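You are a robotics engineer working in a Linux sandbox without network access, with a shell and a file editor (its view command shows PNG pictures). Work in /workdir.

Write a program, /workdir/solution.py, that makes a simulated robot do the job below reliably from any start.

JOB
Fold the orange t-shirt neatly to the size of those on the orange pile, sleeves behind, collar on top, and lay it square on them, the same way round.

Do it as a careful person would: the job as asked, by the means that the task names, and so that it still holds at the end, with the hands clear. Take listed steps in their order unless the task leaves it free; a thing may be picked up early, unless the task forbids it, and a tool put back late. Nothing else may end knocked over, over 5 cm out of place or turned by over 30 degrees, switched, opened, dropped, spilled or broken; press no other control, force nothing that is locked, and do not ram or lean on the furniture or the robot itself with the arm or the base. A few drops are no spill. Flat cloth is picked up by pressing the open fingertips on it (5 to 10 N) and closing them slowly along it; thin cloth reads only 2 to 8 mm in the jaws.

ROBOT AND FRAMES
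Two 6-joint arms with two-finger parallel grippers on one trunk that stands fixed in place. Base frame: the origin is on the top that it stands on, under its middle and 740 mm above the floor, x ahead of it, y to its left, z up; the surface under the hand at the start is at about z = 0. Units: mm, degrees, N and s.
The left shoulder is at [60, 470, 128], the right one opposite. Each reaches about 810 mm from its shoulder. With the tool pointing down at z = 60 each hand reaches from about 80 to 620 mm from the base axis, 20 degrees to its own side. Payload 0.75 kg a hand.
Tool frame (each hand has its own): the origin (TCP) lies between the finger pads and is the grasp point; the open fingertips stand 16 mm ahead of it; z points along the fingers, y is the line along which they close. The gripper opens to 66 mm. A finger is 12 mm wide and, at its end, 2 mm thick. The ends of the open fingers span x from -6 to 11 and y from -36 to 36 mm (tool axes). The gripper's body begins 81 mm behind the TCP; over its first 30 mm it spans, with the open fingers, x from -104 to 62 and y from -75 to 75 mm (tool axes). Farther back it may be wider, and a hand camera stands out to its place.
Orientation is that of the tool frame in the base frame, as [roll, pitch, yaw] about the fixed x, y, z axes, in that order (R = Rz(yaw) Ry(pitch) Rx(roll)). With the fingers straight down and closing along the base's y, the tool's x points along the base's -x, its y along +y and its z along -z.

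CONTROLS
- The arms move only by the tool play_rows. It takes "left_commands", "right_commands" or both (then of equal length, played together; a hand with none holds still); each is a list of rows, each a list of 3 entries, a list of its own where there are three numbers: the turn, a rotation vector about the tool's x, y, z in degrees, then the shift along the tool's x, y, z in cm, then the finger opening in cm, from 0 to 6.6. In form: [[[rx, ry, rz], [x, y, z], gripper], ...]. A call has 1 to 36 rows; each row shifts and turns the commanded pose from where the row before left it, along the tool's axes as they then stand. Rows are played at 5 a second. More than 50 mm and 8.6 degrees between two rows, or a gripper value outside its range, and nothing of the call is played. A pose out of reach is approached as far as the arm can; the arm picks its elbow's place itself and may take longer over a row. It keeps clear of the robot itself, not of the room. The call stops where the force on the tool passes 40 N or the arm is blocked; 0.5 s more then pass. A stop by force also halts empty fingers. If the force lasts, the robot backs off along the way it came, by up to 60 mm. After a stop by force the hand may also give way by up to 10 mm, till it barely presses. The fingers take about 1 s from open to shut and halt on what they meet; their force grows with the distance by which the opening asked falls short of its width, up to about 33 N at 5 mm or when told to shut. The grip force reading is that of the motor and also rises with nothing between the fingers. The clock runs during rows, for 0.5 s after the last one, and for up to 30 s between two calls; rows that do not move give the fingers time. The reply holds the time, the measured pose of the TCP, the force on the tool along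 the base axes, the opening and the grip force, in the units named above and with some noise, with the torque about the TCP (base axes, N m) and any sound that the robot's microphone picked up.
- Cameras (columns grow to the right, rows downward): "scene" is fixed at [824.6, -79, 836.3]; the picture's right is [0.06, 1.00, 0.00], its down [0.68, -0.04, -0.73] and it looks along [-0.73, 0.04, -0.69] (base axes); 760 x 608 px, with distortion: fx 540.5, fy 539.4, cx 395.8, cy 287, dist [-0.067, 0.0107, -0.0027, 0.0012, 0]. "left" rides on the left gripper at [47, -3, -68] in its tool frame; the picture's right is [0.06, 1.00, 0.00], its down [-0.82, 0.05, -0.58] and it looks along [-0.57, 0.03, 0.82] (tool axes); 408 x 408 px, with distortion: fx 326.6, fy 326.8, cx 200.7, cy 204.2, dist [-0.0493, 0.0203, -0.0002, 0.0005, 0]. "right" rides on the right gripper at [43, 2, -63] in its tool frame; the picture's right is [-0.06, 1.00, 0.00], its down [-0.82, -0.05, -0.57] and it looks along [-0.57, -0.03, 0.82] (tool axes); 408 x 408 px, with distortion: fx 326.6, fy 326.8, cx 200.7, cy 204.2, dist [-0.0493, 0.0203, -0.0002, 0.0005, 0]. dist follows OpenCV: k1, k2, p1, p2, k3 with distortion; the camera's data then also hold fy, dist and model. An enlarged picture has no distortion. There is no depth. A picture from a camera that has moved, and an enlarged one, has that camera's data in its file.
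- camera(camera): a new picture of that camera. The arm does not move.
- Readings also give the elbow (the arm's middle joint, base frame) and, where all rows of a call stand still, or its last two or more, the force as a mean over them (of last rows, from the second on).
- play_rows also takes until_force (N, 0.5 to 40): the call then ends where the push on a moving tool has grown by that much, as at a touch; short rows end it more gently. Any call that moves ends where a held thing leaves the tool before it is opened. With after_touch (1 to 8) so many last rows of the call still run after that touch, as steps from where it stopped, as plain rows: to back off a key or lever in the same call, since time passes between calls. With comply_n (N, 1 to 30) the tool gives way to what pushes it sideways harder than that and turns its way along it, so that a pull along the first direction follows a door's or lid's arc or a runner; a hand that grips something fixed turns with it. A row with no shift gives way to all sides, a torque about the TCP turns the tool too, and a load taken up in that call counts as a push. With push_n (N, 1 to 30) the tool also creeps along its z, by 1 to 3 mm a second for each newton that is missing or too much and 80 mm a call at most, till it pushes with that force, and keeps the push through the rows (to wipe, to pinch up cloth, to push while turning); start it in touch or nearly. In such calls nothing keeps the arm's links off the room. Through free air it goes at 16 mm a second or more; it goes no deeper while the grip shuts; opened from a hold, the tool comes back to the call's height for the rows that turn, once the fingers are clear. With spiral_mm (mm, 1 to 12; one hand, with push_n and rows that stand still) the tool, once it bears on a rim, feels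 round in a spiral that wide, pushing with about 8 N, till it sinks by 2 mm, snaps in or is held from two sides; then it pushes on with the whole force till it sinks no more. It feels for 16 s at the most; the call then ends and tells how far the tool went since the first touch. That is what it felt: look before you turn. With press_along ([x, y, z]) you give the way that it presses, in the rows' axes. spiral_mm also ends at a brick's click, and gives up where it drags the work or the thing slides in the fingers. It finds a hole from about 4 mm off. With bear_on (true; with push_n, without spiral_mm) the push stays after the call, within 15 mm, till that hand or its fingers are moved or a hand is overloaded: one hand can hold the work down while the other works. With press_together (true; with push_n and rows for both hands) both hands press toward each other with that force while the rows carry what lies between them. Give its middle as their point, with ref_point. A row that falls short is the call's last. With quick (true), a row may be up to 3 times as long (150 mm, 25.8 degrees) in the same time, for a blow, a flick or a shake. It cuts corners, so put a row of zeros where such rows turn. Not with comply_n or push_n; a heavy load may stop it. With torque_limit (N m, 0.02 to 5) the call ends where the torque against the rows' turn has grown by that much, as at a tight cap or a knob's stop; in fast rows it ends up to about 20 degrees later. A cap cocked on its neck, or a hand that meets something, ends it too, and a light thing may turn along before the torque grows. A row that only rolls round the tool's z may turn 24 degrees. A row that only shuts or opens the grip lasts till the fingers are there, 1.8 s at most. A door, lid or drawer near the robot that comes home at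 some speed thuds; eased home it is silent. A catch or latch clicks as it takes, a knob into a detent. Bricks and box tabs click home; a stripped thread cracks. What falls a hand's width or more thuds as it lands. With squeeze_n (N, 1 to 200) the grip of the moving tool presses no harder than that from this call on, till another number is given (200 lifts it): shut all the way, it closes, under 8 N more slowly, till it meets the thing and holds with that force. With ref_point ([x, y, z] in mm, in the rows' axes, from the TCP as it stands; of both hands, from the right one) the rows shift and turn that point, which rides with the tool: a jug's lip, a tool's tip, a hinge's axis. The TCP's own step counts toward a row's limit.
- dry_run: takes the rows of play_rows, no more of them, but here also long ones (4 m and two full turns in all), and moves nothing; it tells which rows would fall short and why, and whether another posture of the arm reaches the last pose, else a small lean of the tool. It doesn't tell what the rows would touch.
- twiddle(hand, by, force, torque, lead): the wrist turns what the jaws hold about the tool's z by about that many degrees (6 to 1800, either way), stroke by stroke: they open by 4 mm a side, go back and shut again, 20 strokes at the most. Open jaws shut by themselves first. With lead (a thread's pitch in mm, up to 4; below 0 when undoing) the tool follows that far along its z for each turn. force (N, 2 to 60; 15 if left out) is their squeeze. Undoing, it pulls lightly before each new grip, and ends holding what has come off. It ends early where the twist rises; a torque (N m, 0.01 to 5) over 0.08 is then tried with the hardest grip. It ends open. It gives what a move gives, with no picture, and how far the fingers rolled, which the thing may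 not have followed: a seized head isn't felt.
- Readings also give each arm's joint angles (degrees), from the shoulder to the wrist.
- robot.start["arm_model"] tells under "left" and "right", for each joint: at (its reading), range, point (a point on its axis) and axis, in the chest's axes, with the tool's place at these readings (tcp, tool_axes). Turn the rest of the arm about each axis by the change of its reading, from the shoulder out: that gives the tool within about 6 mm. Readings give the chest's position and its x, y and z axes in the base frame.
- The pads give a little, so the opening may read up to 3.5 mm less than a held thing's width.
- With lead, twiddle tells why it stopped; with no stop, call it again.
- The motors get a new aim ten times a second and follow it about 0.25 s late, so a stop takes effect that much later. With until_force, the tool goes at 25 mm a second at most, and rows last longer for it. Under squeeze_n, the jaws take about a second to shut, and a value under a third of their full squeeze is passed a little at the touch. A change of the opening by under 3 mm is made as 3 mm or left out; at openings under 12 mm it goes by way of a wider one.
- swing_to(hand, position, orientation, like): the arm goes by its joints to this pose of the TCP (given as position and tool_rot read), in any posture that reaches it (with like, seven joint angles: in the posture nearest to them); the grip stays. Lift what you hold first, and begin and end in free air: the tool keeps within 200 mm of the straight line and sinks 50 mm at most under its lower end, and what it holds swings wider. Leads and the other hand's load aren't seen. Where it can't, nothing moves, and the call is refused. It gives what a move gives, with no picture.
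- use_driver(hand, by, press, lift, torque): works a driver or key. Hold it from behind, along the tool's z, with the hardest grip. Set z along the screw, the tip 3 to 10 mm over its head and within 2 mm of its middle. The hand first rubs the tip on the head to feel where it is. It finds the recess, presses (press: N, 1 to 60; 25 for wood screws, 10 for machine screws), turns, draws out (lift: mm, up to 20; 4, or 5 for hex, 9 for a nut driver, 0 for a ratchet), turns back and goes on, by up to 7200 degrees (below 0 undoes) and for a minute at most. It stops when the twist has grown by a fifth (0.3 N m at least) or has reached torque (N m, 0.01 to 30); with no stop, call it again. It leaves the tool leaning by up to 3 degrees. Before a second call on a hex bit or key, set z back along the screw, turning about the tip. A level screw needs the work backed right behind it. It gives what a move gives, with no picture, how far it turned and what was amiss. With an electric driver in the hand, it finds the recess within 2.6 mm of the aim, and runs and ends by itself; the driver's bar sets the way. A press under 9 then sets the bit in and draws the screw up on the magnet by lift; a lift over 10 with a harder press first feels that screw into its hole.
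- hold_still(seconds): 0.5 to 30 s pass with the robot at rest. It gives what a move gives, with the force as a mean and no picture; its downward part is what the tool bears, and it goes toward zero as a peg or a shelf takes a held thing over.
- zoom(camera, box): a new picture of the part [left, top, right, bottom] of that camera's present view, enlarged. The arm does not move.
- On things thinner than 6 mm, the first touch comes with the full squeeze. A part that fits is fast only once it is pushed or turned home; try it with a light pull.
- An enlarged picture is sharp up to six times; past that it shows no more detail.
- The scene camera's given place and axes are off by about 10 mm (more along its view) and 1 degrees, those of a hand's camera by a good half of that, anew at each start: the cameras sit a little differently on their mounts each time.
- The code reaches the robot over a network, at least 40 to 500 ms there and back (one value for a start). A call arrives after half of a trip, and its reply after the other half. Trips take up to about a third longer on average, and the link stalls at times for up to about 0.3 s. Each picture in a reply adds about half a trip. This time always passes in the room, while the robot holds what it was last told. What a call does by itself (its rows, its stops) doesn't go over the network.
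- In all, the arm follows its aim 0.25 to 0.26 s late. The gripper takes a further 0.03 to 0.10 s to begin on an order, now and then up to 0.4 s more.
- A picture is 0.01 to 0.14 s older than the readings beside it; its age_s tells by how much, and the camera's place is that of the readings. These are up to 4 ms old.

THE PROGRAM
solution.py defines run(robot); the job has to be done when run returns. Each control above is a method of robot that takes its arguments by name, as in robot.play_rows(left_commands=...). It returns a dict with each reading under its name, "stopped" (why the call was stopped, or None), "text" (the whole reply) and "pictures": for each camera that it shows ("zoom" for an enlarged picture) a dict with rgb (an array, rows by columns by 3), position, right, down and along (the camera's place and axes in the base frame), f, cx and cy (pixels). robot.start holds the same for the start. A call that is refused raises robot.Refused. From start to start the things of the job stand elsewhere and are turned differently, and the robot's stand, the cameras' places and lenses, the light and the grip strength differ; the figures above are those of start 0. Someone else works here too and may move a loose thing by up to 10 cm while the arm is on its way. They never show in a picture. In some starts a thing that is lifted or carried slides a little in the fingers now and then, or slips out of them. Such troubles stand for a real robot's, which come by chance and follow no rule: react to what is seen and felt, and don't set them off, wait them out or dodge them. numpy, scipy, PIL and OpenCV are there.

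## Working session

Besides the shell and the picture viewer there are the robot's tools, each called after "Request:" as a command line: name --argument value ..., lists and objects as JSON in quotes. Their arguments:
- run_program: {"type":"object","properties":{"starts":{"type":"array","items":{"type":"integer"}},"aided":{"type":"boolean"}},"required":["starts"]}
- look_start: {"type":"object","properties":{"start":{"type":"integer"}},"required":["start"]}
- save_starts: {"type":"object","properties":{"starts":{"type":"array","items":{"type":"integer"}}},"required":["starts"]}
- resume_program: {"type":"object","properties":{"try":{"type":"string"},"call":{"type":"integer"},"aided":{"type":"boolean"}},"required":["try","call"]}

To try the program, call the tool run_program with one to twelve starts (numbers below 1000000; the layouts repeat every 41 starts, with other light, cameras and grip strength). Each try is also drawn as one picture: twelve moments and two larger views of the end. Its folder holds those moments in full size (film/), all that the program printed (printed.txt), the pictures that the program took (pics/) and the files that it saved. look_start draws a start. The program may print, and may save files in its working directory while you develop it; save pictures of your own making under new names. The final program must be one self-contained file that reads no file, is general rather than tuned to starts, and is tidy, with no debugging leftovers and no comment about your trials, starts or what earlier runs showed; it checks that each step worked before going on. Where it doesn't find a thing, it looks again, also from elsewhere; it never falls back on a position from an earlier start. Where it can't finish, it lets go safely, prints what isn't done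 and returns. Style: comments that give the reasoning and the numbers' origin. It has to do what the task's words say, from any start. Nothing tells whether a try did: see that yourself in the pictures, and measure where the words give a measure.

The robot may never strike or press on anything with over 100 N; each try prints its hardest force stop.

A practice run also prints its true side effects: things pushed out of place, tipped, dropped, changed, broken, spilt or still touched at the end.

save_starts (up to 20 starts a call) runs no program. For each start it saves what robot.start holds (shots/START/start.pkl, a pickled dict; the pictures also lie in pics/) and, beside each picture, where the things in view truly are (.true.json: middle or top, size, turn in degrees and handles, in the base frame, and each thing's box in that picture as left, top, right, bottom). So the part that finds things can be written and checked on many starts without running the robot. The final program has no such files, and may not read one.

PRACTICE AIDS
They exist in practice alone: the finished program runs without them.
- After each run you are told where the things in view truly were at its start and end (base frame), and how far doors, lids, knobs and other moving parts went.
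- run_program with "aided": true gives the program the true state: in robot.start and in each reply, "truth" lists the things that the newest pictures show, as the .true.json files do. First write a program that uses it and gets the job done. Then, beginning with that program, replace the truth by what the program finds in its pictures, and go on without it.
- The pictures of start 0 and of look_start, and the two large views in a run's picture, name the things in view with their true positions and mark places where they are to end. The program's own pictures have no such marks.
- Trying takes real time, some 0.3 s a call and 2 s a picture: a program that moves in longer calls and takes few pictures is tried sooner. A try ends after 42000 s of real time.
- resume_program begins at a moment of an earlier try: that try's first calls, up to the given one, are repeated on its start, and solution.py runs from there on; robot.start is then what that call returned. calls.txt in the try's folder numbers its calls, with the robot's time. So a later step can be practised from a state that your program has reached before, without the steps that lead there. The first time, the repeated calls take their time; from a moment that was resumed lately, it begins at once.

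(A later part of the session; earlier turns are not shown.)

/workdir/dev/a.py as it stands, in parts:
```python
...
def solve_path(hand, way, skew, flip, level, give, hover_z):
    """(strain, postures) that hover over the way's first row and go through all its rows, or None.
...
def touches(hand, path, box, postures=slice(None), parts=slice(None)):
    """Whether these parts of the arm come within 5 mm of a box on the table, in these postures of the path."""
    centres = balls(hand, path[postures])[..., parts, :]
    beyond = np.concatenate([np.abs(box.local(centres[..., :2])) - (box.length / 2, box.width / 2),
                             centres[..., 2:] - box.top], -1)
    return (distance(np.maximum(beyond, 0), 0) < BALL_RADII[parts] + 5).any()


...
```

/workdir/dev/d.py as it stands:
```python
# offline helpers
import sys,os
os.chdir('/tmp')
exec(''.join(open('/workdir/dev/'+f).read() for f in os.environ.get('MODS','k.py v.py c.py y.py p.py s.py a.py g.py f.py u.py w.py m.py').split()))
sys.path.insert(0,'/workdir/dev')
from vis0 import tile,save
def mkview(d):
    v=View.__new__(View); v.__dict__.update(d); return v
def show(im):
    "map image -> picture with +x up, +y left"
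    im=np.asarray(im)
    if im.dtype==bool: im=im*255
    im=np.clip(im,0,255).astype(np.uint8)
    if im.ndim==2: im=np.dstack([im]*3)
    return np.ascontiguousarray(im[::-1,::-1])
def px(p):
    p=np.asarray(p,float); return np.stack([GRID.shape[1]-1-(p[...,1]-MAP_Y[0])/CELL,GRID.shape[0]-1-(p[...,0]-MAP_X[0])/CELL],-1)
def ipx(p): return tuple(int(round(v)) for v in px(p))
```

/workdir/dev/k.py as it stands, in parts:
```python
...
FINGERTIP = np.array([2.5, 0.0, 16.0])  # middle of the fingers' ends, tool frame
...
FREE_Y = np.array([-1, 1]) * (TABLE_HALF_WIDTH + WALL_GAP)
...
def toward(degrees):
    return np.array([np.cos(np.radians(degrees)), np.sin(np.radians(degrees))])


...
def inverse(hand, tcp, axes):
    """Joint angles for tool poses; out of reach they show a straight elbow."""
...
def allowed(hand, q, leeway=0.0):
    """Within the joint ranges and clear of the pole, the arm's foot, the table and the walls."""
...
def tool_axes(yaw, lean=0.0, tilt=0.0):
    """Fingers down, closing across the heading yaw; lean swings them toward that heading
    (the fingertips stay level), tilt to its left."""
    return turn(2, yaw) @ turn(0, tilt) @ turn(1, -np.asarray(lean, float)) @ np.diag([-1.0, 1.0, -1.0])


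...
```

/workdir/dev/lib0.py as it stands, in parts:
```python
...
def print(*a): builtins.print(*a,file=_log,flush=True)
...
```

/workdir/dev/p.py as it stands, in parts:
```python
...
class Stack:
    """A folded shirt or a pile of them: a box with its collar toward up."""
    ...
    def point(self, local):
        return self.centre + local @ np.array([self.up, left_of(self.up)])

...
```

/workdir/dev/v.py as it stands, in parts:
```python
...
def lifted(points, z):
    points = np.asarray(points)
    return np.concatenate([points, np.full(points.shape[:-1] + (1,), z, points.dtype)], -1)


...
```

```bash
cd /workdir/dev; cat > t38.py <<'E'
import os
os.environ['MODS']='k.py v.py c.py y.py p.py s.py a.py g.py f.py u.py w.py m.py'
exec(open('/workdir/dev/d.py').read())
FREE_Y[:]=[-620,650]
P=Stack(np.array([399.4,321.4]),toward(151.7),181,226,78.)
for top in (42.,78.):
  P.top=top
  for lean in (8,16,24,32):
    pts=[P.point(np.array([s,0.])) for s in (-113-32,-113,-60,-10)]
    way=np.array([[*p,0,151.7,lean,0] for p in pts])
    for flip in (1,-1):
        r=solve_path('left',way,0,flip,True,9.,125.)
        qs=[]
        for p in [lifted(pts[0],125.)]+[lifted(p,0.) for p in pts]:
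            ax=tool_axes(151.7+90*(1-flip),flip*lean); q=inverse('left',p-ax@FINGERTIP,ax); qs.append((q.round(),bool(allowed('left',q))))
        print(top,lean,flip,r and (round(r[0],2),touches('left',r[1],P,2,slice(6))),qs[0],qs[1],qs[-1])
E
python t38.py; grep -h "arm was blocked" -B4 ../runs/042*/log.txt | cut -c1-200; grep -l "arm was blocked" ../runs/042*/log.txt; cat g.py
```

```text
42.0 8 1 None (array([ -25.,   42.,   43.,    0.,  103., -177.]), False) (array([ -25.,   45.,   61.,    0.,   82., -177.]), False) (array([ -24.,   21.,  104.,    1.,   63., -176.]), False)
42.0 8 -1 (np.float64(0.0), np.False_) (array([-25.,  43.,  40.,   0., 104.,   3.]), True) (array([-25.,  46.,  59.,   0.,  83.,   3.]), True) (array([-24.,  22., 103.,   1.,  63.,   4.]), True)
42.0 16 1 None (array([ -25.,   59.,   11.,    1.,  126., -177.]), False) (array([ -25.,   53.,   46.,    1.,   96., -177.]), False) (array([ -24.,   26.,   97.,    1.,   73., -177.]), False)
42.0 16 -1 (np.float64(0.01), np.False_) (array([-25.,  59.,  11.,   1., 125.,   3.]), False) (array([-25.,  55.,  43.,   1.,  98.,   3.]), True) (array([-24.,  27.,  96.,   1.,  73.,   3.]), True)
42.0 24 1 None (array([ -25.,   61.,   11.,    2.,  132., -176.]), False) (array([ -25.,   68.,   19.,    1.,  117., -177.]), False) (array([ -25.,   32.,   89.,    2.,   83., -177.]), False)
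42.0 24 -1 (np.float64(0.05), np.False_) (array([-25.,  61.,  11.,   2., 132.,   4.]), False) (array([-25.,  72.,  11.,   1., 120.,   3.]), False) (array([-25.,  33.,  88.,   2.,  83.,   3.]), True)
42.0 32 1 None (array([ -26.,   63.,   11.,    2.,  138., -176.]), False) (array([ -26.,   74.,   11.,    2.,  127., -177.]), False) (array([ -25.,   38.,   81.,    2.,   93., -177.]), False)
42.0 32 -1 None (array([-26.,  63.,  11.,   2., 138.,   4.]), False) (array([-26.,  74.,  11.,   2., 127.,   3.]), False) (array([-25.,  39.,  80.,   2.,  93.,   3.]), True)
78.0 8 1 None (array([ -25.,   42.,   43.,    0.,  103., -177.]), False) (array([ -25.,   45.,   61.,    0.,   82., -177.]), False) (array([ -24.,   21.,  104.,    1.,   63., -176.]), False)
78.0 8 -1 (np.float64(0.0), np.True_) (array([-25.,  43.,  40.,   0., 104.,   3.]), True) (array([-25.,  46.,  59.,   0.,  83.,   3.]), True) (array([-24.,  22., 103.,   1.,  63.,   4.]), True)
78.0 16 1 None (array([ -25.,   59.,   11.,    1.,  126., -177.]), False) (array([ -25.,   53.,   46.,    1.,   96., -177.]), False) (array([ -24.,   26.,   97.,    1.,   73., -177.]), False)
78.0 16 -1 (np.float64(0.01), np.True_) (array([-25.,  59.,  11.,   1., 125.,   3.]), False) (array([-25.,  55.,  43.,   1.,  98.,   3.]), True) (array([-24.,  27.,  96.,   1.,  73.,   3.]), True)
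78.0 24 1 None (array([ -25.,   61.,   11.,    2.,  132., -176.]), False) (array([ -25.,   68.,   19.,    1.,  117., -177.]), False) (array([ -25.,   32.,   89.,    2.,   83., -177.]), False)
78.0 24 -1 (np.float64(0.05), np.True_) (array([-25.,  61.,  11.,   2., 132.,   4.]), False) (array([-25.,  72.,  11.,   1., 120.,   3.]), False) (array([-25.,  33.,  88.,   2.,  83.,   3.]), True)
78.0 32 1 None (array([ -26.,   63.,   11.,    2.,  138., -176.]), False) (array([ -26.,   74.,   11.,    2.,  127., -177.]), False) (array([ -25.,   38.,   81.,    2.,   93., -177.]), False)
78.0 32 -1 None (array([-26.,  63.,  11.,   2., 138.,   4.]), False) (array([-26.,  74.,  11.,   2., 127.,   3.]), False) (array([-25.,  39.,  80.,   2.,  93.,   3.]), True)
  play t=37.8 rows 7 sim 2.3 real 1 r tip [ 298.5 -419.6  273.2] err [-1.6  0.2  3.2] F [0.3 0.7 2.5] w 66.0/0
  play t=39.7 rows 6 sim 1.9 real 1 l tip [261.5 191.6 448.1] err [-8.2 -8.1 -2.2] F [ 0.7 -4.2  5. ] w 66.0/0
  play t=40.5 rows 1 sim 0.8 real 1 l tip [262.5 192.1 448.4] err [-7.2 -7.7 -1.9] F [ 0.1 -3.6  3.3] w 66.0/0
  play t=42.3 rows 5 sim 1.8 real 1 l tip [303.5 234.5 332.8] err [-14.6 -39.1  45.3] F [-1.   3.2 -4.6] w 66.0/0
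TROUBLE stopped in row 5 (left hand): the arm was blocked; the commanded pose is now the measured one None
../runs/042_start104/log.txt


# ---------------------------------------------------------------------------
# Spreading the shirt
# ---------------------------------------------------------------------------

HANG_Z = 535.0   # the shirt's longest line, from a hem corner to the far sleeve, hangs free
LAY_Z = 12.0
# Where on the pattern the corners are pinched. For the last lay the jaws take only the hem's very
# edge, since a deeper bite leaves a ridge along it.
HEM_GRIP, HEM_OPENING = np.array([8.0, 140.0]), 36.0
CORNER_GRIP, CUFF_GRIP = np.array([17.0, 140.0]), np.array([322.0, 225.0])
PRINT = np.array([[268.0, 0.0], [325.0, 0.0]])  # the print's light and dark part
HEM_DROP, CUFF_DROP, ENDS_DROP = 420.0, 345.0, 290.0  # how far the shirt hangs below each pair of grips
CHANGE_OF_HANDS = 60.0  # what an extra lay costs, in the measure of the other costs
CROWDED = 3.0           # the strain of a lay with room and one change of hands stays below this


def nearest_alike(yaw, wanted):
    """The jaws are alike both ways round: yaw or its opposite, whichever is nearer to wanted."""
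    return wanted + wrap(2 * (yaw - wanted)) / 2


def tip_near(mask, point, size=40.0):
    """Where to pinch the cloth's tip at point, and the heading in which the tip points."""
    cells = GRID[mask].astype(float)
    grip = cells[distance(cells, point) < size].mean(0)
    return grip, heading(grip - cells[distance(cells, point) < 2 * size].mean(0))


def corner_near(mask, point, outward):
    """The mask's point near this one that stands out most in the given direction."""
    points = outline(mask)
    away = distance(points, point)
    points = points[away < away.min() + 45]
    return points[np.argmax(points @ outward)]


def farthest_pair(mask):
    points = outline(mask)[::3]
    spans = distance(points[:, None], points)
    return points[list(np.unravel_index(spans.argmax(), spans.shape))]


def plan_line(room, grip, yaw, surface=0.0):
    """One hand hangs the shirt up by grip and lays it down in a line, so that its lowest corner trails."""
    places, angles, directions = placings()
    line = placed(np.array([[x, y] for x in np.linspace(-260, 290, 10) for y in (-70, 0, 70)]), places, directions)
    tails, ends = places - 260 * directions, places + 260 * directions
    shared = 2 * room.crowding(line) + 0.02 * distance(tails, grip) + 0.5 * np.maximum(np.abs(ends[:, 1]) - 430, 0)
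    traits = np.c_[places / 50, 3 * directions]
    options = []
    for hand in HANDS:
        turned = yaw + np.array([0.0, 30, -30, 60, -60, 90])
        strains = pinch_strain(hand, np.tile(grip, (6, 1)), turned) + np.abs(turned - yaw) / 100
        if np.isinf(strains.min()):
            continue
        # The run-up may come in at an angle, where the arm would not reach straight behind the line.
        bends = np.array([0.0, -35, 35, -70, 70])
        run_ups = tails - 150 * directions_of(angles + bends[:, None])
        reaches = distance(run_ups, SHOULDER[hand][:2])
        run_up_costs = (0.05 * np.abs(bends)[:, None] + 0.3 * np.maximum(reaches - 620, 0) + 1000 * (reaches > 670)
                        + 0.2 * np.maximum(70 - map_value(room.to_things, run_ups), 0)
                        + 0.6 * np.maximum(150 - distance(run_ups, 0), 0))
        starts = run_ups[run_up_costs.argmin(0), np.arange(len(angles))]
        costs = (shared + run_up_costs.min(0) + 0.3 * stretch(hand, ends)
                 + 0.3 * stretch(other(hand), tails + 70 * directions))

        def build(n):
            # Up high the arm reaches farthest with the hand in line with it.
            first, top, last = (heading(point - SHOULDER[hand][:2]) for point in (grip, starts[n], ends[n]))
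            first, last = nearest_alike(turned[strains.argmin()], first), nearest_alike(angles[n], last)
            carry = Carry({hand: smooth([
                [*grip, surface, first], [*grip, surface + 110, first], [*(grip + starts[n]) / 2, 400, top],
                [*starts[n], HANG_Z, top], [*tails[n], HANG_Z - 40, top],
                [*(tails[n] + 130 * directions[n]), HANG_Z - 120, top],
                [*(ends[n] - 30 * directions[n]), 45, last], [*ends[n], LAY_Z, last]], 120)},
                skews=(0,), boxes=[(room.pile, slice(3 if surface else 0, None))])
            carry.footprint = line[n]
            return carry
        options.append(first_possible(costs, build, traits))
    return easiest(options)


class Lays:
    """Ways in which both hands lift the shirt by two grips, stretch it and lay it down, trailing."""

    def __init__(self, room, grips, span, drop, sides=(1, -1), opening=44.0):
        """The cloth hangs down by drop. The hands lead toward the given sides of the line
        from the first grip to the second (1: its left)."""
        self.room, self.grips, self.span, self.drop, self.sides, self.opening = room, grips, span, drop, sides, opening

    def best(self, costs, ends, angles, run=None):
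        """The best of the lays that end at ends, leading along angles, after a run of that length."""
        directions = directions_of(angles)
        starts = ends - (run or self.drop + 50) * directions
        # The hanging cloth must not sweep over the pole.
        ahead, aside = -(starts * directions).sum(1), np.abs((starts * directions_of(angles + 90)).sum(1))
        costs = costs + 0.8 * np.maximum(np.minimum.reduce([ahead + 90, 170 - aside, distance(starts, ends) - ahead]), 0)
        options = []
        for first_hand in HANDS:
            # Lines are headings from the right hand to the left one; past 115 degrees off y the arms would cross.
            line_now = 90 + wrap(heading(SIDE[first_hand] * (self.grips[0] - self.grips[1])) - 90)
            within = all(min(pinch_strain(hand, np.tile(grip, (3, 1)), line_now + np.array([0, 25, -25]))) < np.inf
                         and self.room.can_pinch(grip) for hand, grip in zip((first_hand, other(first_hand)), self.grips))
            for side in self.sides if within and abs(line_now - 90) < 115 else ():
                lines = 90 + wrap(angles + 90 * side * SIDE[first_hand] - 90)
                halves = self.span / 2 * directions_of(lines)
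                stretches = np.array([stretch(hand, at + SIDE[hand] * halves, easy)
                                      for hand in HANDS for at, easy in ((starts, 620), (ends, 570))])
                effort = 0.03 * np.abs(lines - line_now) + 0.05 * np.abs(lines - 90) + 0.3 * stretches.sum(0)
                carry = first_possible(np.where((np.abs(lines - 90) < 110) & (stretches < 130).all(0), costs + effort, np.inf),
                                       lambda n: self._carry(line_now, lines[n], starts[n], ends[n]),
                                       np.c_[ends / 50, 3 * directions])
                if carry:
                    carry.side = side
                    carry.released = [carry.ways[hand][-1, :2] for hand in (first_hand, other(first_hand))]
                    options.append(carry)
        return easiest(options)

    def _carry(self, line_now, line, start, end):
        middle, apart_now, high = np.mean(self.grips, 0), distance(*self.grips), self.drop + 10
        direction = unit(end - start)
        # A shallow touch-down makes the cloth trail instead of piling up.
        poses = smooth([[*middle, 0, line_now, apart_now], [*middle, 90, line_now, apart_now],
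                        [*(middle + start) / 2, 0.75 * high, (line_now + line) / 2, self.span],
                        [*start, high, line, self.span], [*(start + 0.28 * (end - start)), high - 70, line, self.span],
                        [*(end - 30 * direction), 40, line, self.span], [*end, LAY_Z, line, self.span]], 80)
        offsets = lifted(poses[:, 4:] / 2 * directions_of(poses[:, 3]), 0.0)
        carry = Carry({hand: np.c_[poses[:, :3] + SIDE[hand] * offsets, poses[:, 3]] for hand in HANDS}, self.opening,
                      boxes=[(self.room.pile,)])
        carry.direction = direction
        carry.footprint = placed(np.array([[x, y * max(200, self.span / 2)] for x in (20, 20 - self.drop)
                                           for y in (-1, 1)]), end, direction)
        return carry

    def anywhere(self, hem_turn=None):
        """Wherever there is room. For a lay by the cuffs, hem_turn (0 back up, 180 front up)
        has it go so that the hem can best be taken next."""
        places, angles, directions = placings()
        shape = np.array([[x, y] for x in np.linspace(-0.5, 0.5, 7) * self.drop for y in np.linspace(-245, 245, 7)])
        costs = 2 * self.room.crowding(placed(shape, places, directions))
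        ends = places + (self.drop / 2 - 20) * directions
        if hem_turn is not None:
            near = costs < costs.min() + 70
            costs[~near] = np.inf
            hems = ends[near] - (CUFF_GRIP - HEM_GRIP)[0] * directions[near]
            costs[near] += np.minimum(hem_access(hems, angles[near] + hem_turn), CHANGE_OF_HANDS) + hem_turn / 180 * CHANGE_OF_HANDS
        return self.best(costs, ends, angles)

    def onto(self, lie):
        """The lay by the hem's corners that leaves the shirt lying so."""
        held = np.array([[HEM_GRIP[0] + self.opening / 2, 0.0]])
        return self.best(np.zeros(1), lie.unfolded(held), np.array([lie.angle + 180]))

    def crosswise(self):
        """A short lay that leaves the hem about along x, so that the hands can change corners."""
        ends, angles, directions = placings(20.0, 10.0)
        shape = np.array([[x, y] for x in (20, -80, -180, -280) for y in np.linspace(-160, 160, 5)])
        across = (np.abs(directions[:, 0]) < 0.3) & (np.abs(ends[:, 1]) < 250)
        ends, angles, directions = ends[across], angles[across], directions[across]
        costs = 2 * self.room.crowding(placed(shape, ends, directions)) + hem_access(ends, angles + 180)
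        return self.best(costs, ends, angles, run=260.0)


def hem_access(middles, angles):
    """How awkward it is to take the hem of shirts that lie back up, collar toward angles, with the
    left hand at the left corner, as the last lay needs it; inf where that cannot be done."""
    costs = np.where(np.abs(wrap(angles)) < 106, 0.05 * np.abs(wrap(angles)), np.inf)
    for hand in HANDS:
        good = np.isfinite(costs)
        corners = middles[good] + SIDE[hand] * (HEM_GRIP[1] + 8) * directions_of(angles[good] + 90)
        costs[good] += 20 * np.min([pinch_strain(hand, corners, angles[good] + 90 + skew) + abs(skew) / 100
                                    for skew in (0, 25, -25)], 0)
    return costs


def facing(lie, marks, back_up):
    """1 if the part of the shirt before the fold has its front up, else -1.
    marks: where the print's two parts are seen, if they are. back_up: it was laid so."""
    beyond = lie.beyond(lie.unfolded(PRINT))
    for mark, spot, past in zip(marks, lie.on_table(PRINT), beyond):
        if mark is not None and distance(mark, spot) < 70 and abs(past) > 20:
            return -np.sign(past)
    if back_up:
        return -1
    return np.sign(beyond[np.argmax(np.abs(beyond))]) * (1 if all(mark is None for mark in marks) else -1)


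def corner_grip(lie, mask, corner, grip):
    """Where to pinch a corner of the pattern: grip, moved as far as the mask shows the corner to be off;
    and how far that is."""
    at, inside, pinched = lie.on_table(np.array([corner, corner + 20 * unit(PATTERN_MIDDLE - corner), grip]))
    seen = corner_near(mask, at, unit(at - inside))
    return seen + pinched - at, distance(seen, at)


def flaws(lie, mask, far_edge):
    """By how many mm the shirt's outline departs from the flat pattern's. A tucked sleeve does
    not count, and a pleat at the hem counts little, since both end up inside."""
    edge = [[x, y] for x in np.linspace(40, 230, 6) for y in (-HEM[1], HEM[1])] + [[22, y] for y in (-120, -60, 0, 60, 120)]
    edge += [mirrored(point, side) for point in (NECK_SIDE, NECK, (NECK_SIDE + SHOULDER_SEAM) / 2) for side in (1, -1)]
    edge = lie.unfolded(np.array(edge))
    return max(map_value(signed_distance(mask), edge[edge[:, 0] < far_edge]).max(),
               lie.outline_distance(outline(mask)).max() - 15)
```

```bash
cd /workdir/dev; ls; wc -l k.py v.py c.py y.py p.py s.py a.py g.py f.py u.py w.py m.py; cat build.sh; cat m.py
```

```text
a.py
after.sh
big.py
brief.py
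build.sh
c.py
d.py
dry.pkl
e10.py
e11.py
e11lib.py
e12.py
e12lib.py
e13.py
e14.py
e15.py
e16.py
e17.py
e18.py
e19.py
e20.py
e21.py
e22.py
e23.py
e24.py
e25.py
e8.py
e8lib.py
e9.py
ed.py
endt.py
f.py
fake.py
fin.py
fits.py
g.py
k.py
lay.pkl
lay.py
layouts.py
lib0.py
looks.py
m.py
old
p.py
peeks.py
pushes.py
r.py
r042.txt
res.sh
s.py
sc.py
sn.py
sn2.py
t10.py
t11.py
t12.py
t13.py
t14.py
t15.py
t16.py
t17.py
t18.py
t19.py
t20.py
t21.py
t22.py
t23.py
t24.py
t25.py
t26.py
t27.py
t28.py
t29.py
t30.py
t31.py
t32.py
t33.py
t34.py
t35.py
t36.py
t37.py
t38.py
t7.py
t8.py
t9.py
tr.py
tr2.py
u.py
v.py
vis0.py
w.py
y.py
z.py
   328 k.py
   199 v.py
    82 c.py
   110 y.py
   143 p.py
   122 s.py
   297 a.py
   205 g.py
   175 f.py
   146 u.py
   102 w.py
   518 m.py
  2427 total
#!/bin/bash
# usage: build.sh files...   (concatenates into solution.py)
cd /workdir/dev; cat "$@" > ../solution.py; python -m py_compile ../solution.py && wc -l ../solution.py


# ---------------------------------------------------------------------------
# The job
# ---------------------------------------------------------------------------

PILE_TOP = 42.0
FOLDED_Z, FOLDED_TOP = 15.0, 36.0  # the height of a folded shirt's outline, and of its top
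FLAT_ENOUGH = 24.0                 # mm of flaws that the folds hide
SIZE_MM, STRAY_MM = 20.0, 14.0     # the job allows 25 mm for size and edges and 15 for what sticks out
ROUNDED = 6.0                      # seen from above, the pile's rounded edges make it this much too small
HOME_MM, HOME_DEGREES = 20.0, 9.0  # the pile is back in its place; well inside what the job allows
WORN = {'hem': 4, 'across': 3, 'cuffs': 3, 'front': 2, 'ends': 4, 'apex': 3, 'missed': 3}  # lays of a kind in vain
PILE_SPARE = 220.0                 # the table goes on this far beyond the middle of a pile
ROUNDS, GRIPS = 6, 70              # how often the folding is begun, and cloth is gripped, at the most


class GiveUp(Exception):
    """The job cannot be finished."""


class Misfolded(Exception):
    """The shirt has to be spread anew."""


class Job:
    def __init__(self, robot):
        self.arms = Arms(robot)
        self.eyes = Eyes(robot, self.arms)
        self.folds = Folds()
        self.pile = self.room = self.far_edge = None
        self.home = None               # where the pile lay before it was first pushed
        self.table = self.mask = None  # the newest map of the shirt, and where it covers the table, if it does
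        self.grips_left = GRIPS
        self.looks = 0  #D

    # --- Finding things

    def survey(self):
        """A map of all the table in front of the robot."""
        x, y = GRID[..., 0], GRID[..., 1]
        front = (x > 0) & (x < 700) & (np.abs(y) < 520) & (TO_ROBOT > 30)
        self.arms.go_park()
        table = TableMap([self.eyes.take('scene')], z=FEATURE_Z)
        return self.eyes.fill(table, lambda seen: front | grown(seen.orange, 30), 8)

    def calibrate(self):
        """Finds the joints' and cameras' errors from many views of the cloth, then the pile and the
        table's edge. Returns the shirt's outline."""
        for seed in range(4):
            table = self.survey()
            centres = [middle_of(mask) for mask in pieces(table.orange, neck=35)]
            views = list(table.views)
            for hand in HANDS if centres else ():
                self.arms.go_park(other(hand))
                views += self.eyes.varied_views(hand, centres, 9 + 2 * seed, 7 * seed)
            pairs = matched_rays(views, centres)
            if not pairs:
                continue
            errors, gaps = fit_errors(views, pairs)
            log('calibrated', len(gaps), np.median(gaps), errors)  #D
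            # A good fit has thousands of pairs of rays, which meet within a millimetre.
            if len(gaps) < 600 or np.median(gaps) > 1.5:
                continue
            self.eyes.errors = errors
            self.arms.offset = {hand: errors[hand][:6] for hand in HANDS}
            views = [view.correct(errors) for view in views]
            pile, others = find_pile(TableMap(views, z=FEATURE_Z))
            if pile and others:
                self.far_edge = TableMap(views, z=0.0).far_edge()
                pile.top = PILE_TOP
                self.set_pile(pile)
                return outline(others[0])
        raise GiveUp('the pile and the loose shirt were not both found')

    def set_pile(self, pile):
        if self.home is None:
            FREE_Y[:] = np.percentile([*FREE_Y, pile.centre[1] + np.sign(pile.centre[1]) * (PILE_SPARE + WALL_GAP)], [0, 100])
        self.pile, self.room = pile, Room(pile, self.far_edge)
        log('pile', pile.pose, '%.0f x %.0f' % (pile.width, pile.length), 'edge', self.far_edge, self.true_pile())  #D

    def true_pile(self):  #D
        return [np.array([*t['centre'][:2], wrap(t['yaw'] + 90.0)]) for t in self.arms.reply.get('truth', []) if 'folded' in t['name']]  #D

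    def see_stack(self, expected, shirt=None):
        """The stack that is nearest to where it is expected, and its mask. shirt: a mask to leave out."""
        near = polygon_mask(expected.corners(margin=30))
        off_shirt = np.ones_like(near) if shirt is None else ~grown(shirt, 8)
        self.arms.go_park()
        table = TableMap(z=expected.top - 10)
        for region, squarest in ((near, 0.7), (self.room.to_edge > 0, 0.7), (near, 0.0)):
            self.eyes.fill(table, lambda seen: (region | grown(seen.orange & off_shirt, 20)) & (TO_ROBOT > 20), 4)
            found = [mask for mask in pieces(table.orange & off_shirt, neck=35) if squareness(mask) > squarest]
            if found:
                self.note('pile', table, centre=expected.centre)  #D
                mask = closed(min(found, key=lambda mask: distance(middle_of(mask), expected.centre)))
                shown = print_place(table, mask)
                return Stack.around(mask, shown[1] if shown else expected.up, expected.top), mask
        raise GiveUp('the pile is not to be seen')

    def measure_pile(self, expected):
        """Finds the pile anew, from straight above."""
        seen, _ = self.see_stack(expected, self.mask)
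        log('  seen', seen.pose, '%.0f x %.0f' % (seen.width, seen.length), 'expected', expected.pose)  #D
        self.set_pile(seen if self.home is None else expected.at(seen.pose))

    def note(self, tag, table, **more):  #D
        self.looks += 1  #D
        dump('look%02d' % self.looks, dict(views=[v.__dict__ for v in table.views], pile=self.pile.__dict__, home=self.home and self.home.__dict__, free=FREE_Y, edge=self.far_edge, errors=self.eyes.errors, truth=self.arms.reply.get('truth'), commanded=self.arms.commanded, clock=self.arms.reply['clock'], marks=getattr(self, 'marks', []), tag=tag, z=table.z, **more))  #D
        log('LOOK', self.looks, tag, len(table.views), 't', self.arms.reply['clock'], time.strftime('%H:%M'), [(t['centre'], t.get('top_z'), t.get('lies_open')) for t in self.arms.reply.get('truth', []) if 'neck' in t])  #D

    def find_shirt(self, expected, z=CLOTH_Z):
        """Maps the shirt, which is expected round these points of the table. Tells whether it was seen."""
        near = grown(hull_of(expected), 20)
        off_pile = ~polygon_mask(self.pile.corners(margin=14))
        free = (self.room.to_things > 10) & (self.room.to_edge > -40)
        self.arms.go_park()
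        table = TableMap(z=z, pile=self.pile)
        for region in (near, free):
            self.eyes.fill(table, lambda seen: free & (region | grown(seen.orange & off_pile, 30)), 6)
            if found := pieces(table.orange & off_pile):
                self.table, self.mask = table, found[0]
                self.note(getattr(self, 'tag', ''), table)  #D
                return True
        return False

    def look(self, expected, z=CLOTH_Z):
        if not self.find_shirt(expected, z):
            raise GiveUp('the shirt is not to be seen')

    # --- Handling

    def attempt(self, moves, carry):
        """Runs moves, which grip, carry and let go; lets go whatever happens. Tells whether all went as planned."""
        self.grips_left -= 1
        if self.grips_left < 0:
            raise GiveUp('too many tries')
        log('CARRY', self.tag, '%.2f' % carry.strain, {h: (w[0, :4], w[-1, :4]) for h, w in carry.ways.items()})  #D
        self.marks = [w[i, :2] for w in carry.ways.values() for i in (0, -1)]  #D
        try:
            moves(self.arms, carry)
            return True
        except Blocked as trouble:
            log('BLOCKED', trouble)  #D
            release(self.arms, list(carry.paths), min(carry.opening - 16, 40))
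            return False

    def carry_out(self, carry, z=CLOTH_Z):
        """Pinches, carries, lets go and looks."""
        done = self.attempt(pinch_and_carry, carry)
        self.look(carry.footprint if done and carry.footprint is not None else outline(self.mask), z)
        return done

    # --- The pile

    def slide_pile(self, arrived, plan_haul, most):
        """Pushes the pile, and looks after each push, until arrived(pile). Tells whether it did."""
        if self.home is None and not arrived(self.pile):
            # Someone may have moved it since it was found; its place is where it lies now.
            self.measure_pile(self.pile)
        haul = None
        for _ in range(most):
            if arrived(self.pile):
                return True
            self.home = self.home or self.pile
            t0 = time.time()  #D
            haul = haul or plan_haul()
            carry = haul.next_push(self.pile)
            log('PUSH', carry and list(carry.paths), '%.1f s' % (time.time() - t0))  #D
            if carry is None:
                return False
            try:
                push(self.arms, carry)
            except Blocked as trouble:
                log('BLOCKED', trouble)  #D
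                let_go(self.arms, list(carry.paths), FULLY_OPEN)
            self.measure_pile(self.pile.at(carry.leads_to))
        return arrived(self.pile)

    def off_home(self, poses):
        """Below 1 where the pile is back in its place."""
        return np.maximum(distance(poses[..., :2], self.home.centre) / HOME_MM,
                          np.abs(wrap(poses[..., 2] - self.home.pose[2])) / HOME_DEGREES)

    def haul_home(self, shirt=None):
        return Haul(self.room, self.pile, shirt, lambda poses: np.where(self.off_home(poses) < 0.9, self.off_home(poses), np.inf))

    def haul_to(self, stack):
        """To where the folded shirt can be laid on the pile, with the way home in mind."""
        home = self.haul_home()
        return Haul(self.room, self.pile, stack, lambda poses: transfer_costs(stack, self.pile, poses) + home.remaining(poses) / 2)

    def make_room(self):
        """Slides the pile off the place where the shirt is to lie flat."""
        place = fold_place(self.room)
        to_shirt = signed_distance(hull_of(place.unfolded(PATTERN)))

        def gaps(poses):
            return map_value(to_shirt, placed(self.pile.rim(), poses[..., :2], directions_of(poses[..., 2]))).min(-1)

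        def haul_aside():
            onward = self.haul_to(folded_at(place, self.pile))
            return Haul(self.room, self.pile, box_round(self.mask), lambda poses: np.where(
                gaps(poses) > 24, onward.remaining(poses) + np.maximum(60 - gaps(poses), 0) / 40, np.inf))

        self.slide_pile(lambda pile: gaps(pile.pose) > 14, haul_aside, most=8)

    def return_pile(self):
        if self.home is None:
            return
        self.slide_pile(lambda pile: self.off_home(pile.pose) < 1.25, lambda: self.haul_home(box_round(self.mask)), most=18)
        log('  HOME', '%.2f' % self.off_home(self.pile.pose), self.home.pose, self.pile.pose)  #D
        if self.off_home(self.pile.pose) > 2:
            raise GiveUp('the pile is not back in its place')

    # --- Spreading

    def spread(self):
        """Lays the shirt out until it is flat, front down and where it can be folded. Returns how it lies."""
        last, kinds = None, []
        while True:
            self.make_room()
            marks = [middle_of(mark) if area(mark) > least else None
                     for mark, least in zip(print_marks(self.table, self.mask), (400, 150))]
            kind = kinds[-1] if kinds else None
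            if kind == 'hem':
                place = fold_place(self.room)
                flat = tracked(fit_lie(self.mask, [[*place.origin, place.angle]], self.far_edge), self.mask, (1, -1), self.far_edge)
                log('  flat? flaws %.0f' % flaws(flat, self.mask, self.far_edge), flat.unfolded(np.zeros(2)), flat.angle, marks)  #D
                if marks[0] is not None:
                    last.side = -last.side
                elif flaws(flat, self.mask, self.far_edge) < FLAT_ENOUGH:
                    return flat
            # What has been tried again and again is left out, so that the shirt gets hung up anew.
            worn = {each for each, most in WORN.items() if kinds.count(each) >= most}
            carry = None
            if not worn:
                lie = self.folds.lie(self.mask)
                front = facing(lie, marks, kind in ('cuffs', 'hem', 'across'))
                log('  area %.0f match %.2f front %d marks %s' % (area(self.mask) / 1000, lie.match, front, marks))  #D
                # What two lays by the hem have not smoothed is a fold in the hem itself.
                by_hem = kinds[-2:] != ['hem', 'hem']
                if by_hem and kind in ('hem', 'across'):
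                    carry = self.lay_by_hem(self.hem_again(last), last.side)
                if not carry and lie.match > 0.84:
                    corners = by_hem and self.corner_grips(lie, [(HEM, HEM_GRIP, 1), (HEM, HEM_GRIP, -1)], within=60)
                    carry = self.lay_by_hem(corners, front) or self.lay_by_cuffs(lie, front) or self.lay_by_diagonal(lie)
                if not carry and kind == 'ends':
                    carry = self.lay_by_apex()
                if not carry and kinds:
                    carry = self.lay_by_ends()
            if not carry:
                carry, kinds = self.hang(last if kind == 'hang' else None), []
            self.tag = carry.kind  #D
            kinds.append(carry.kind if self.carry_out(carry) else 'missed')
            last = carry

    def hem_again(self, last):
        """The grips at the hem's corners, which the last lay has left on top and in front; None if they are not there."""
        grips = []
        for released, opposite in zip(last.released, last.released[::-1]):
            aside = unit(released - opposite)
            outward = unit(last.direction + aside)
            corner = corner_near(self.mask, released + 24 * outward, outward)
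            if distance(corner, released) > 70:
                return None
            grips.append(corner - HEM_GRIP[0] * last.direction - (HEM - HEM_GRIP)[1] * aside)
        return grips

    def lay_by_hem(self, grips, side):
        """side: toward which side of the grips' line the hands must lead for the front to end down."""
        if not grips:
            return None
        lays = Lays(self.room, grips, 2 * HEM_GRIP[1] + 6, HEM_DROP, (side,), HEM_OPENING)
        return named('hem', lays.onto(fold_place(self.room))) or named('across', lays.crosswise())

    def corner_grips(self, lie, corners, within=np.inf):
        """The grips at two corners of the pattern, each given as (corner, grip, side); None unless both
        lie free and are seen within so many mm of their places."""
        found = [corner_grip(lie, self.mask, mirrored(corner, side), mirrored(grip, side)) for corner, grip, side in corners]
        free = all(lie.is_free(mirrored(corner, side)) for corner, _, side in corners)
        return [grip for grip, _ in found] if free and all(off < within for _, off in found) else None

    def lay_by_cuffs(self, lie, front):
        """Hung by its cuffs, the shirt lets its hem's corners fall free."""
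        cuffs = self.corner_grips(lie, [(CUFF_TOP, CUFF_GRIP, 1), (CUFF_TOP, CUFF_GRIP, -1)])
        if cuffs is None:
            return None
        # Where a cuff is folded back onto its shoulder, the end of that fold is the better grip.
        ends = [tip_near(self.mask, end)[0] for end in farthest_pair(self.mask)]
        choices = [[cuff] + [end for end in ends if distance(end, cuff) < 130] for cuff in cuffs]
        cuffs = max(product(*choices), key=lambda pair: min(lie.span(pair), 400))
        span = min(lie.span(cuffs), 2 * CUFF_GRIP[1]) - 4
        carry = named('cuffs', Lays(self.room, cuffs, span, CUFF_DROP, (-front,)).anywhere(hem_turn=0))
        if carry and carry.strain < CROWDED:
            return carry
        # Front up is the second choice, since the next lay then leaves the hem's very edge turned over.
        return easiest([carry, named('front', Lays(self.room, cuffs, span, CUFF_DROP, (front,)).anywhere(hem_turn=180))])

    def lay_by_diagonal(self, lie):
        """A hem corner and the far cuff bring the other cuff out."""
        for side in () if nearly_flat(self.mask) else (1, -1):
            ends = self.corner_grips(lie, [(HEM, CORNER_GRIP, side), (CUFF_TOP, CUFF_GRIP, -side)])
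            if carry := ends and Lays(self.room, ends, 480.0, ENDS_DROP).anywhere():
                return named('ends', carry)
        return None

    def lay_by_ends(self):
        """Laid in a line, the shirt has a hem corner at one end and the far cuff at the other."""
        ends = farthest_pair(self.mask)
        if distance(*ends) < 455 or nearly_flat(self.mask):
            return None
        grips = [tip_near(self.mask, end)[0] for end in ends]
        apart_now = distance(*grips)
        return named('ends', Lays(self.room, grips, max(min(apart_now + 35, 485), apart_now + 5), ENDS_DROP).anywhere())

    def lay_by_apex(self):
        """Laid by its ends, the shirt is a triangle. The hem runs from the more pointed end to the apex."""
        pointed, blunt = sorted(farthest_pair(self.mask), key=lambda end: area(self.mask & (distance(GRID, end) < 110)))
        points = outline(self.mask)
        points = points[np.abs(distance(points, pointed) - 270) < 70]
        if not len(points) or nearly_flat(self.mask):
            return None
        heights = np.abs((points - pointed) @ left_of(unit(blunt - pointed)))
        if heights.max() < 110:
            return None
        apex = points[heights.argmax()]
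        # A sleeve often lies on the apex itself, so the hem is pinched a little short of it.
        grips = [tip_near(self.mask, pointed)[0], tip_near(self.mask, apex + 22 * unit(pointed - apex), 24.0)[0]]
        apart_now = distance(*grips)
        return named('apex', Lays(self.room, grips, np.clip(270, apart_now + 5, apart_now + 35), HEM_DROP).anywhere())

    def hang(self, last):
        """Hangs the shirt up by what stands out most; after such a lay that is the end that trailed."""
        points = outline(self.mask)[::4]
        points = points[self.room.can_pinch(points.T)]
        away_from = next(iter(last.ways.values()))[-1, :2] if last else middle_of(self.mask)
        tried = []
        for point in points[np.argsort(-distance(points, away_from))]:
            if all(distance(point, earlier) > 50 for earlier in tried):
                tried.append(point)
                if carry := plan_line(self.room, *tip_near(self.mask, point)):
                    return named('hang', carry)
        raise GiveUp('the shirt is out of reach')

    # --- Folding

    def fold_side(self, lie, side, open_sides, shift):
        """Folds one side onto the back, shift farther out than usual. Returns the Lie, which may have moved."""
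        def line_at(x):
            return self.pile.width / 2 - SIDE_INSET + shift - HEM_TAPER * (SLEEVE_X - x) / (SLEEVE_X - HEM_BITE)

        for _ in range(5):
            corner = lie.unfolded(np.array([120.0, side * min(side_edges(lie, self.mask, side, [120])[0] - 25, 130)]))
            hem_x = 120 - edge_at(self.mask, corner, -lie.up) + HEM_BITE
            stations = np.r_[np.arange(hem_x - 12, 235, 12), np.arange(245.0, 360, 12)]
            over = side_edges(lie, self.mask, side, stations) - line_at(stations) - np.where(stations < 150, 8, 0)
            if not open_sides:
                # A strip that has been drawn aside as a whole does not stick out.
                over -= np.clip(line_at(stations) - side_edges(lie, self.mask, -side, stations), 0, 25)
            log('  side', side, 'hem_x %.0f' % hem_x, lie.unfolded(np.zeros(2)), '%.1f' % lie.angle, 'over', over.round())  #D
            grips = []
            for part, usual in ((stations < 240, hem_x), (stations > 240, SLEEVE_X)):
                if over[part].max() > STICKS_OUT:
                    x = usual if np.interp(usual, stations, over) > 0.6 * over[part].max() else stations[part][over[part].argmax()]
                    reach = side_edges(lie, self.mask, side, [x])[0]
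                    # A small flap springs back unless it is taken well over.
                    grips.append((x, reach, min(2 * line_at(x) + SIDE_LOOP - max(reach, HEM[1] * (reach > 130)), reach - 65)))
            if not grips:
                return lie
            carry = plan_side_fold(lie, side, grips, self.pile) or plan_side_fold(lie, side, grips[-1:], self.pile)
            if carry is None:
                break
            self.tag = 'side%+d' % side  #D
            log('  grips', np.array(grips))  #D
            self.carry_out(carry)
            lie = tracked(lie, self.mask, open_sides, self.far_edge)
        raise Misfolded

    def fold(self, lie):
        """Folds both sides onto the back and the collar's half over the hem."""
        # A fold draws the shirt toward its side, so the side that is nearer to the middle goes first.
        first = -1 if lie.unfolded(np.zeros(2))[1] > 0 else 1
        lie = self.fold_side(lie, first, (-first,), 0.0)
        narrow = self.pile.width / 2 - SIDE_INSET - np.median(side_edges(lie, self.mask, first, [250, 280, 310, 340]))
        lie = self.fold_side(lie, -first, (), np.clip(0.7 * narrow, -10, 10))
        self.fold_across(self.draw_in(along_strip(lie, self.mask)))

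    def draw_in(self, lie):
        """On a shallow table the shoulders hang over the edge, where they cannot be pinched."""
        overhang = lie.unfolded(np.array([SHOULDER_X, 0.0]))[0] - self.far_edge
        if overhang < 4:
            return lie
        carry = plan_draw_in(lie, self.mask, overhang + 2 * EDGE_GAP, self.pile)
        if carry is None:
            raise Misfolded
        self.tag = 'draw'  #D
        log('  overhang %.0f' % overhang)  #D
        self.carry_out(carry)
        moved = Lie(*(lie.origin + (shoulder_edges(lie, self.mask)[:, 0].mean() - SHOULDER_X) * lie.up), lie.angle)
        return tracked(moved, self.mask, (), self.far_edge)

    def fold_across(self, lie):
        for _ in range(3):
            lie = along_strip(lie, self.mask)
            edges = shoulder_edges(lie, self.mask)
            log('  shoulders', edges[:, 0], lie.unfolded(np.zeros(2)), '%.1f' % lie.angle, *[side_edges(lie, self.mask, s, [50, 120, 190, 250, 300, 350, 390]) for s in (1, -1)], edges[:, 1])  #D
            # What stands out beyond the other shoulder is the collar's tip, too thin to hold.
            on_table = (self.far_edge - EDGE_GAP - lie.unfolded(np.zeros(2))[0]) / lie.up[0]
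            edges[:, 0] = np.minimum(edges[:, 0], min(edges[:, 0].min() + 10, on_table))
            carry = edges[:, 0].min() > SHOULDER_X - 40 and plan_cross_fold(lie, edges, self.pile)
            if not carry:
                break
            self.tag = 'cross'  #D
            carry.footprint = folded_at(lie, self.pile).corners()
            if self.carry_out(carry, FOLDED_Z):
                return
        raise Misfolded

    def folded_shirt(self, lenience):
        """The folded shirt on the table, if it is neat: of the pile's size, the print in its middle."""
        self.mask = closed(self.mask)
        stack = printed_stack(self.table, self.mask)
        if stack is None:
            raise Misfolded
        off_middle = stack.local(print_place(self.table, self.mask)[0])[1]
        misfit = np.array([stack.width - self.pile.width, stack.length - self.pile.length]) - ROUNDED
        flaw = max(np.abs([*misfit, off_middle]).max() / SIZE_MM, sticking_out(stack, self.mask) / STRAY_MM)
        log('  dark from collar end %.0f' % (stack.length / 2 - stack.local(middle_of(print_marks(self.table, self.mask)[1]))[0]))  #D
        log('  folded %.0f x %.0f sticks %.0f square %.2f flaw %.2f' % (stack.width, stack.length, sticking_out(stack, self.mask), squareness(self.mask), flaw), stack.pose, 'print', stack.local(print_place(self.table, self.mask)[0]))  #D
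        planned = folded_at(fold_place(self.room), self.pile)
        if flaw > lenience or distance(stack.corners(), planned.corners()).max() > 100:
            raise Misfolded
        stack.top = FOLDED_TOP
        return stack

    # --- Onto the pile

    def put_on_pile(self, stack, lenience):
        """Brings the pile within reach and lays the folded shirt on it. Tells whether it lies well there."""
        def planned(pile):
            return pile.gaps(pile.pose, stack) > 12 and plan_transfer(stack, self.mask, pile)

        self.measure_pile(self.pile)
        self.slide_pile(planned, partial(self.haul_to, stack), most=14)
        carry, middle = planned(self.pile), middle_of(self.mask)
        if not carry:
            raise Misfolded
        self.tag = 'again'  #D
        self.look(stack.corners(), FOLDED_Z)
        log('  moved', middle_of(closed(self.mask)) - middle, 'gap %.0f' % self.pile.gaps(self.pile.pose, stack))  #D
        if distance(middle_of(closed(self.mask)), middle) > 9:
            return False
        self.tag = 'transfer'  #D
        done = self.attempt(transfer, carry)
        if done:
            pat(self.arms, self.pile)
        higher = self.pile.at(self.pile.pose)
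        higher.top += FOLDED_TOP
        laid, mask = self.see_stack(higher)
        edges = np.abs(self.pile.local(laid.centre)) + np.abs([laid.length - higher.length, laid.width - higher.width]) / 2
        flaw = max(edges.max() / (SIZE_MM + 3), sticking_out(laid, mask) / (STRAY_MM + 5), abs(wrap(laid.pose[2] - higher.pose[2])) / 8)
        log('  LAID flaw %.2f %.0f x %.0f sticks %.0f' % (flaw, laid.width, laid.length, sticking_out(laid, mask)), self.pile.local(laid.centre), '%.1f' % wrap(laid.pose[2] - higher.pose[2]))  #D
        if done and flaw < lenience:
            self.mask = None
            self.set_pile(higher.at(laid.pose))
            return True
        self.home = self.home or self.pile
        if done or not self.find_shirt(np.vstack([stack.corners(), outline(mask)]), FOLDED_Z):
            self.take_off_pile()
        self.measure_pile(self.pile)
        return False

    def take_off_pile(self):
        """Lifts the shirt off the pile by a shoulder, and lays it on the table."""
        for side in (1, -1):
            shoulder = self.pile.point(np.array([self.pile.length / 2 - 45, side * 50.0]))
            if carry := plan_line(self.room, shoulder, heading(self.pile.up) + 90, self.pile.top + 8):
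                self.tag = 'off'  #D
                self.attempt(pinch_and_carry, carry)
                if self.find_shirt(carry.footprint):
                    return
        self.mask = None
        raise GiveUp('the shirt does not lie neatly on the pile')

    def fold_onto_pile(self):
        self.look(self.calibrate())
        if fold_place(self.room).unfolded(np.array([SLEEVE_X, 0.0]))[0] > self.far_edge - EDGE_GAP:
            raise GiveUp('the table is too shallow to lay the shirt flat in front of the robot')
        # In the last round a nearly neat shirt on the pile is better than none.
        for lenience in [1.0] * (ROUNDS - 1) + [1.5]:
            with suppress(Misfolded):
                self.fold(self.spread())
                while not self.put_on_pile(self.folded_shirt(lenience), lenience):
                    continue
                if lenience > 1:
                    print('The shirt is on the pile, but may not be quite neat.')
                return
            log('MISFOLDED')  #D
        raise GiveUp('the shirt would not fold neatly')


def named(kind, carry):
    if carry:
        carry.kind = kind
    return carry


def run(robot):
    job = Job(robot)
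    job.grips_left = 46  #D
    for step in (job.fold_onto_pile, job.return_pile):
        try:
            step()
        except GiveUp as reason:
            log('GIVE UP', reason)  #D
            print('Not done:', reason)
    job.arms.go_park()
```

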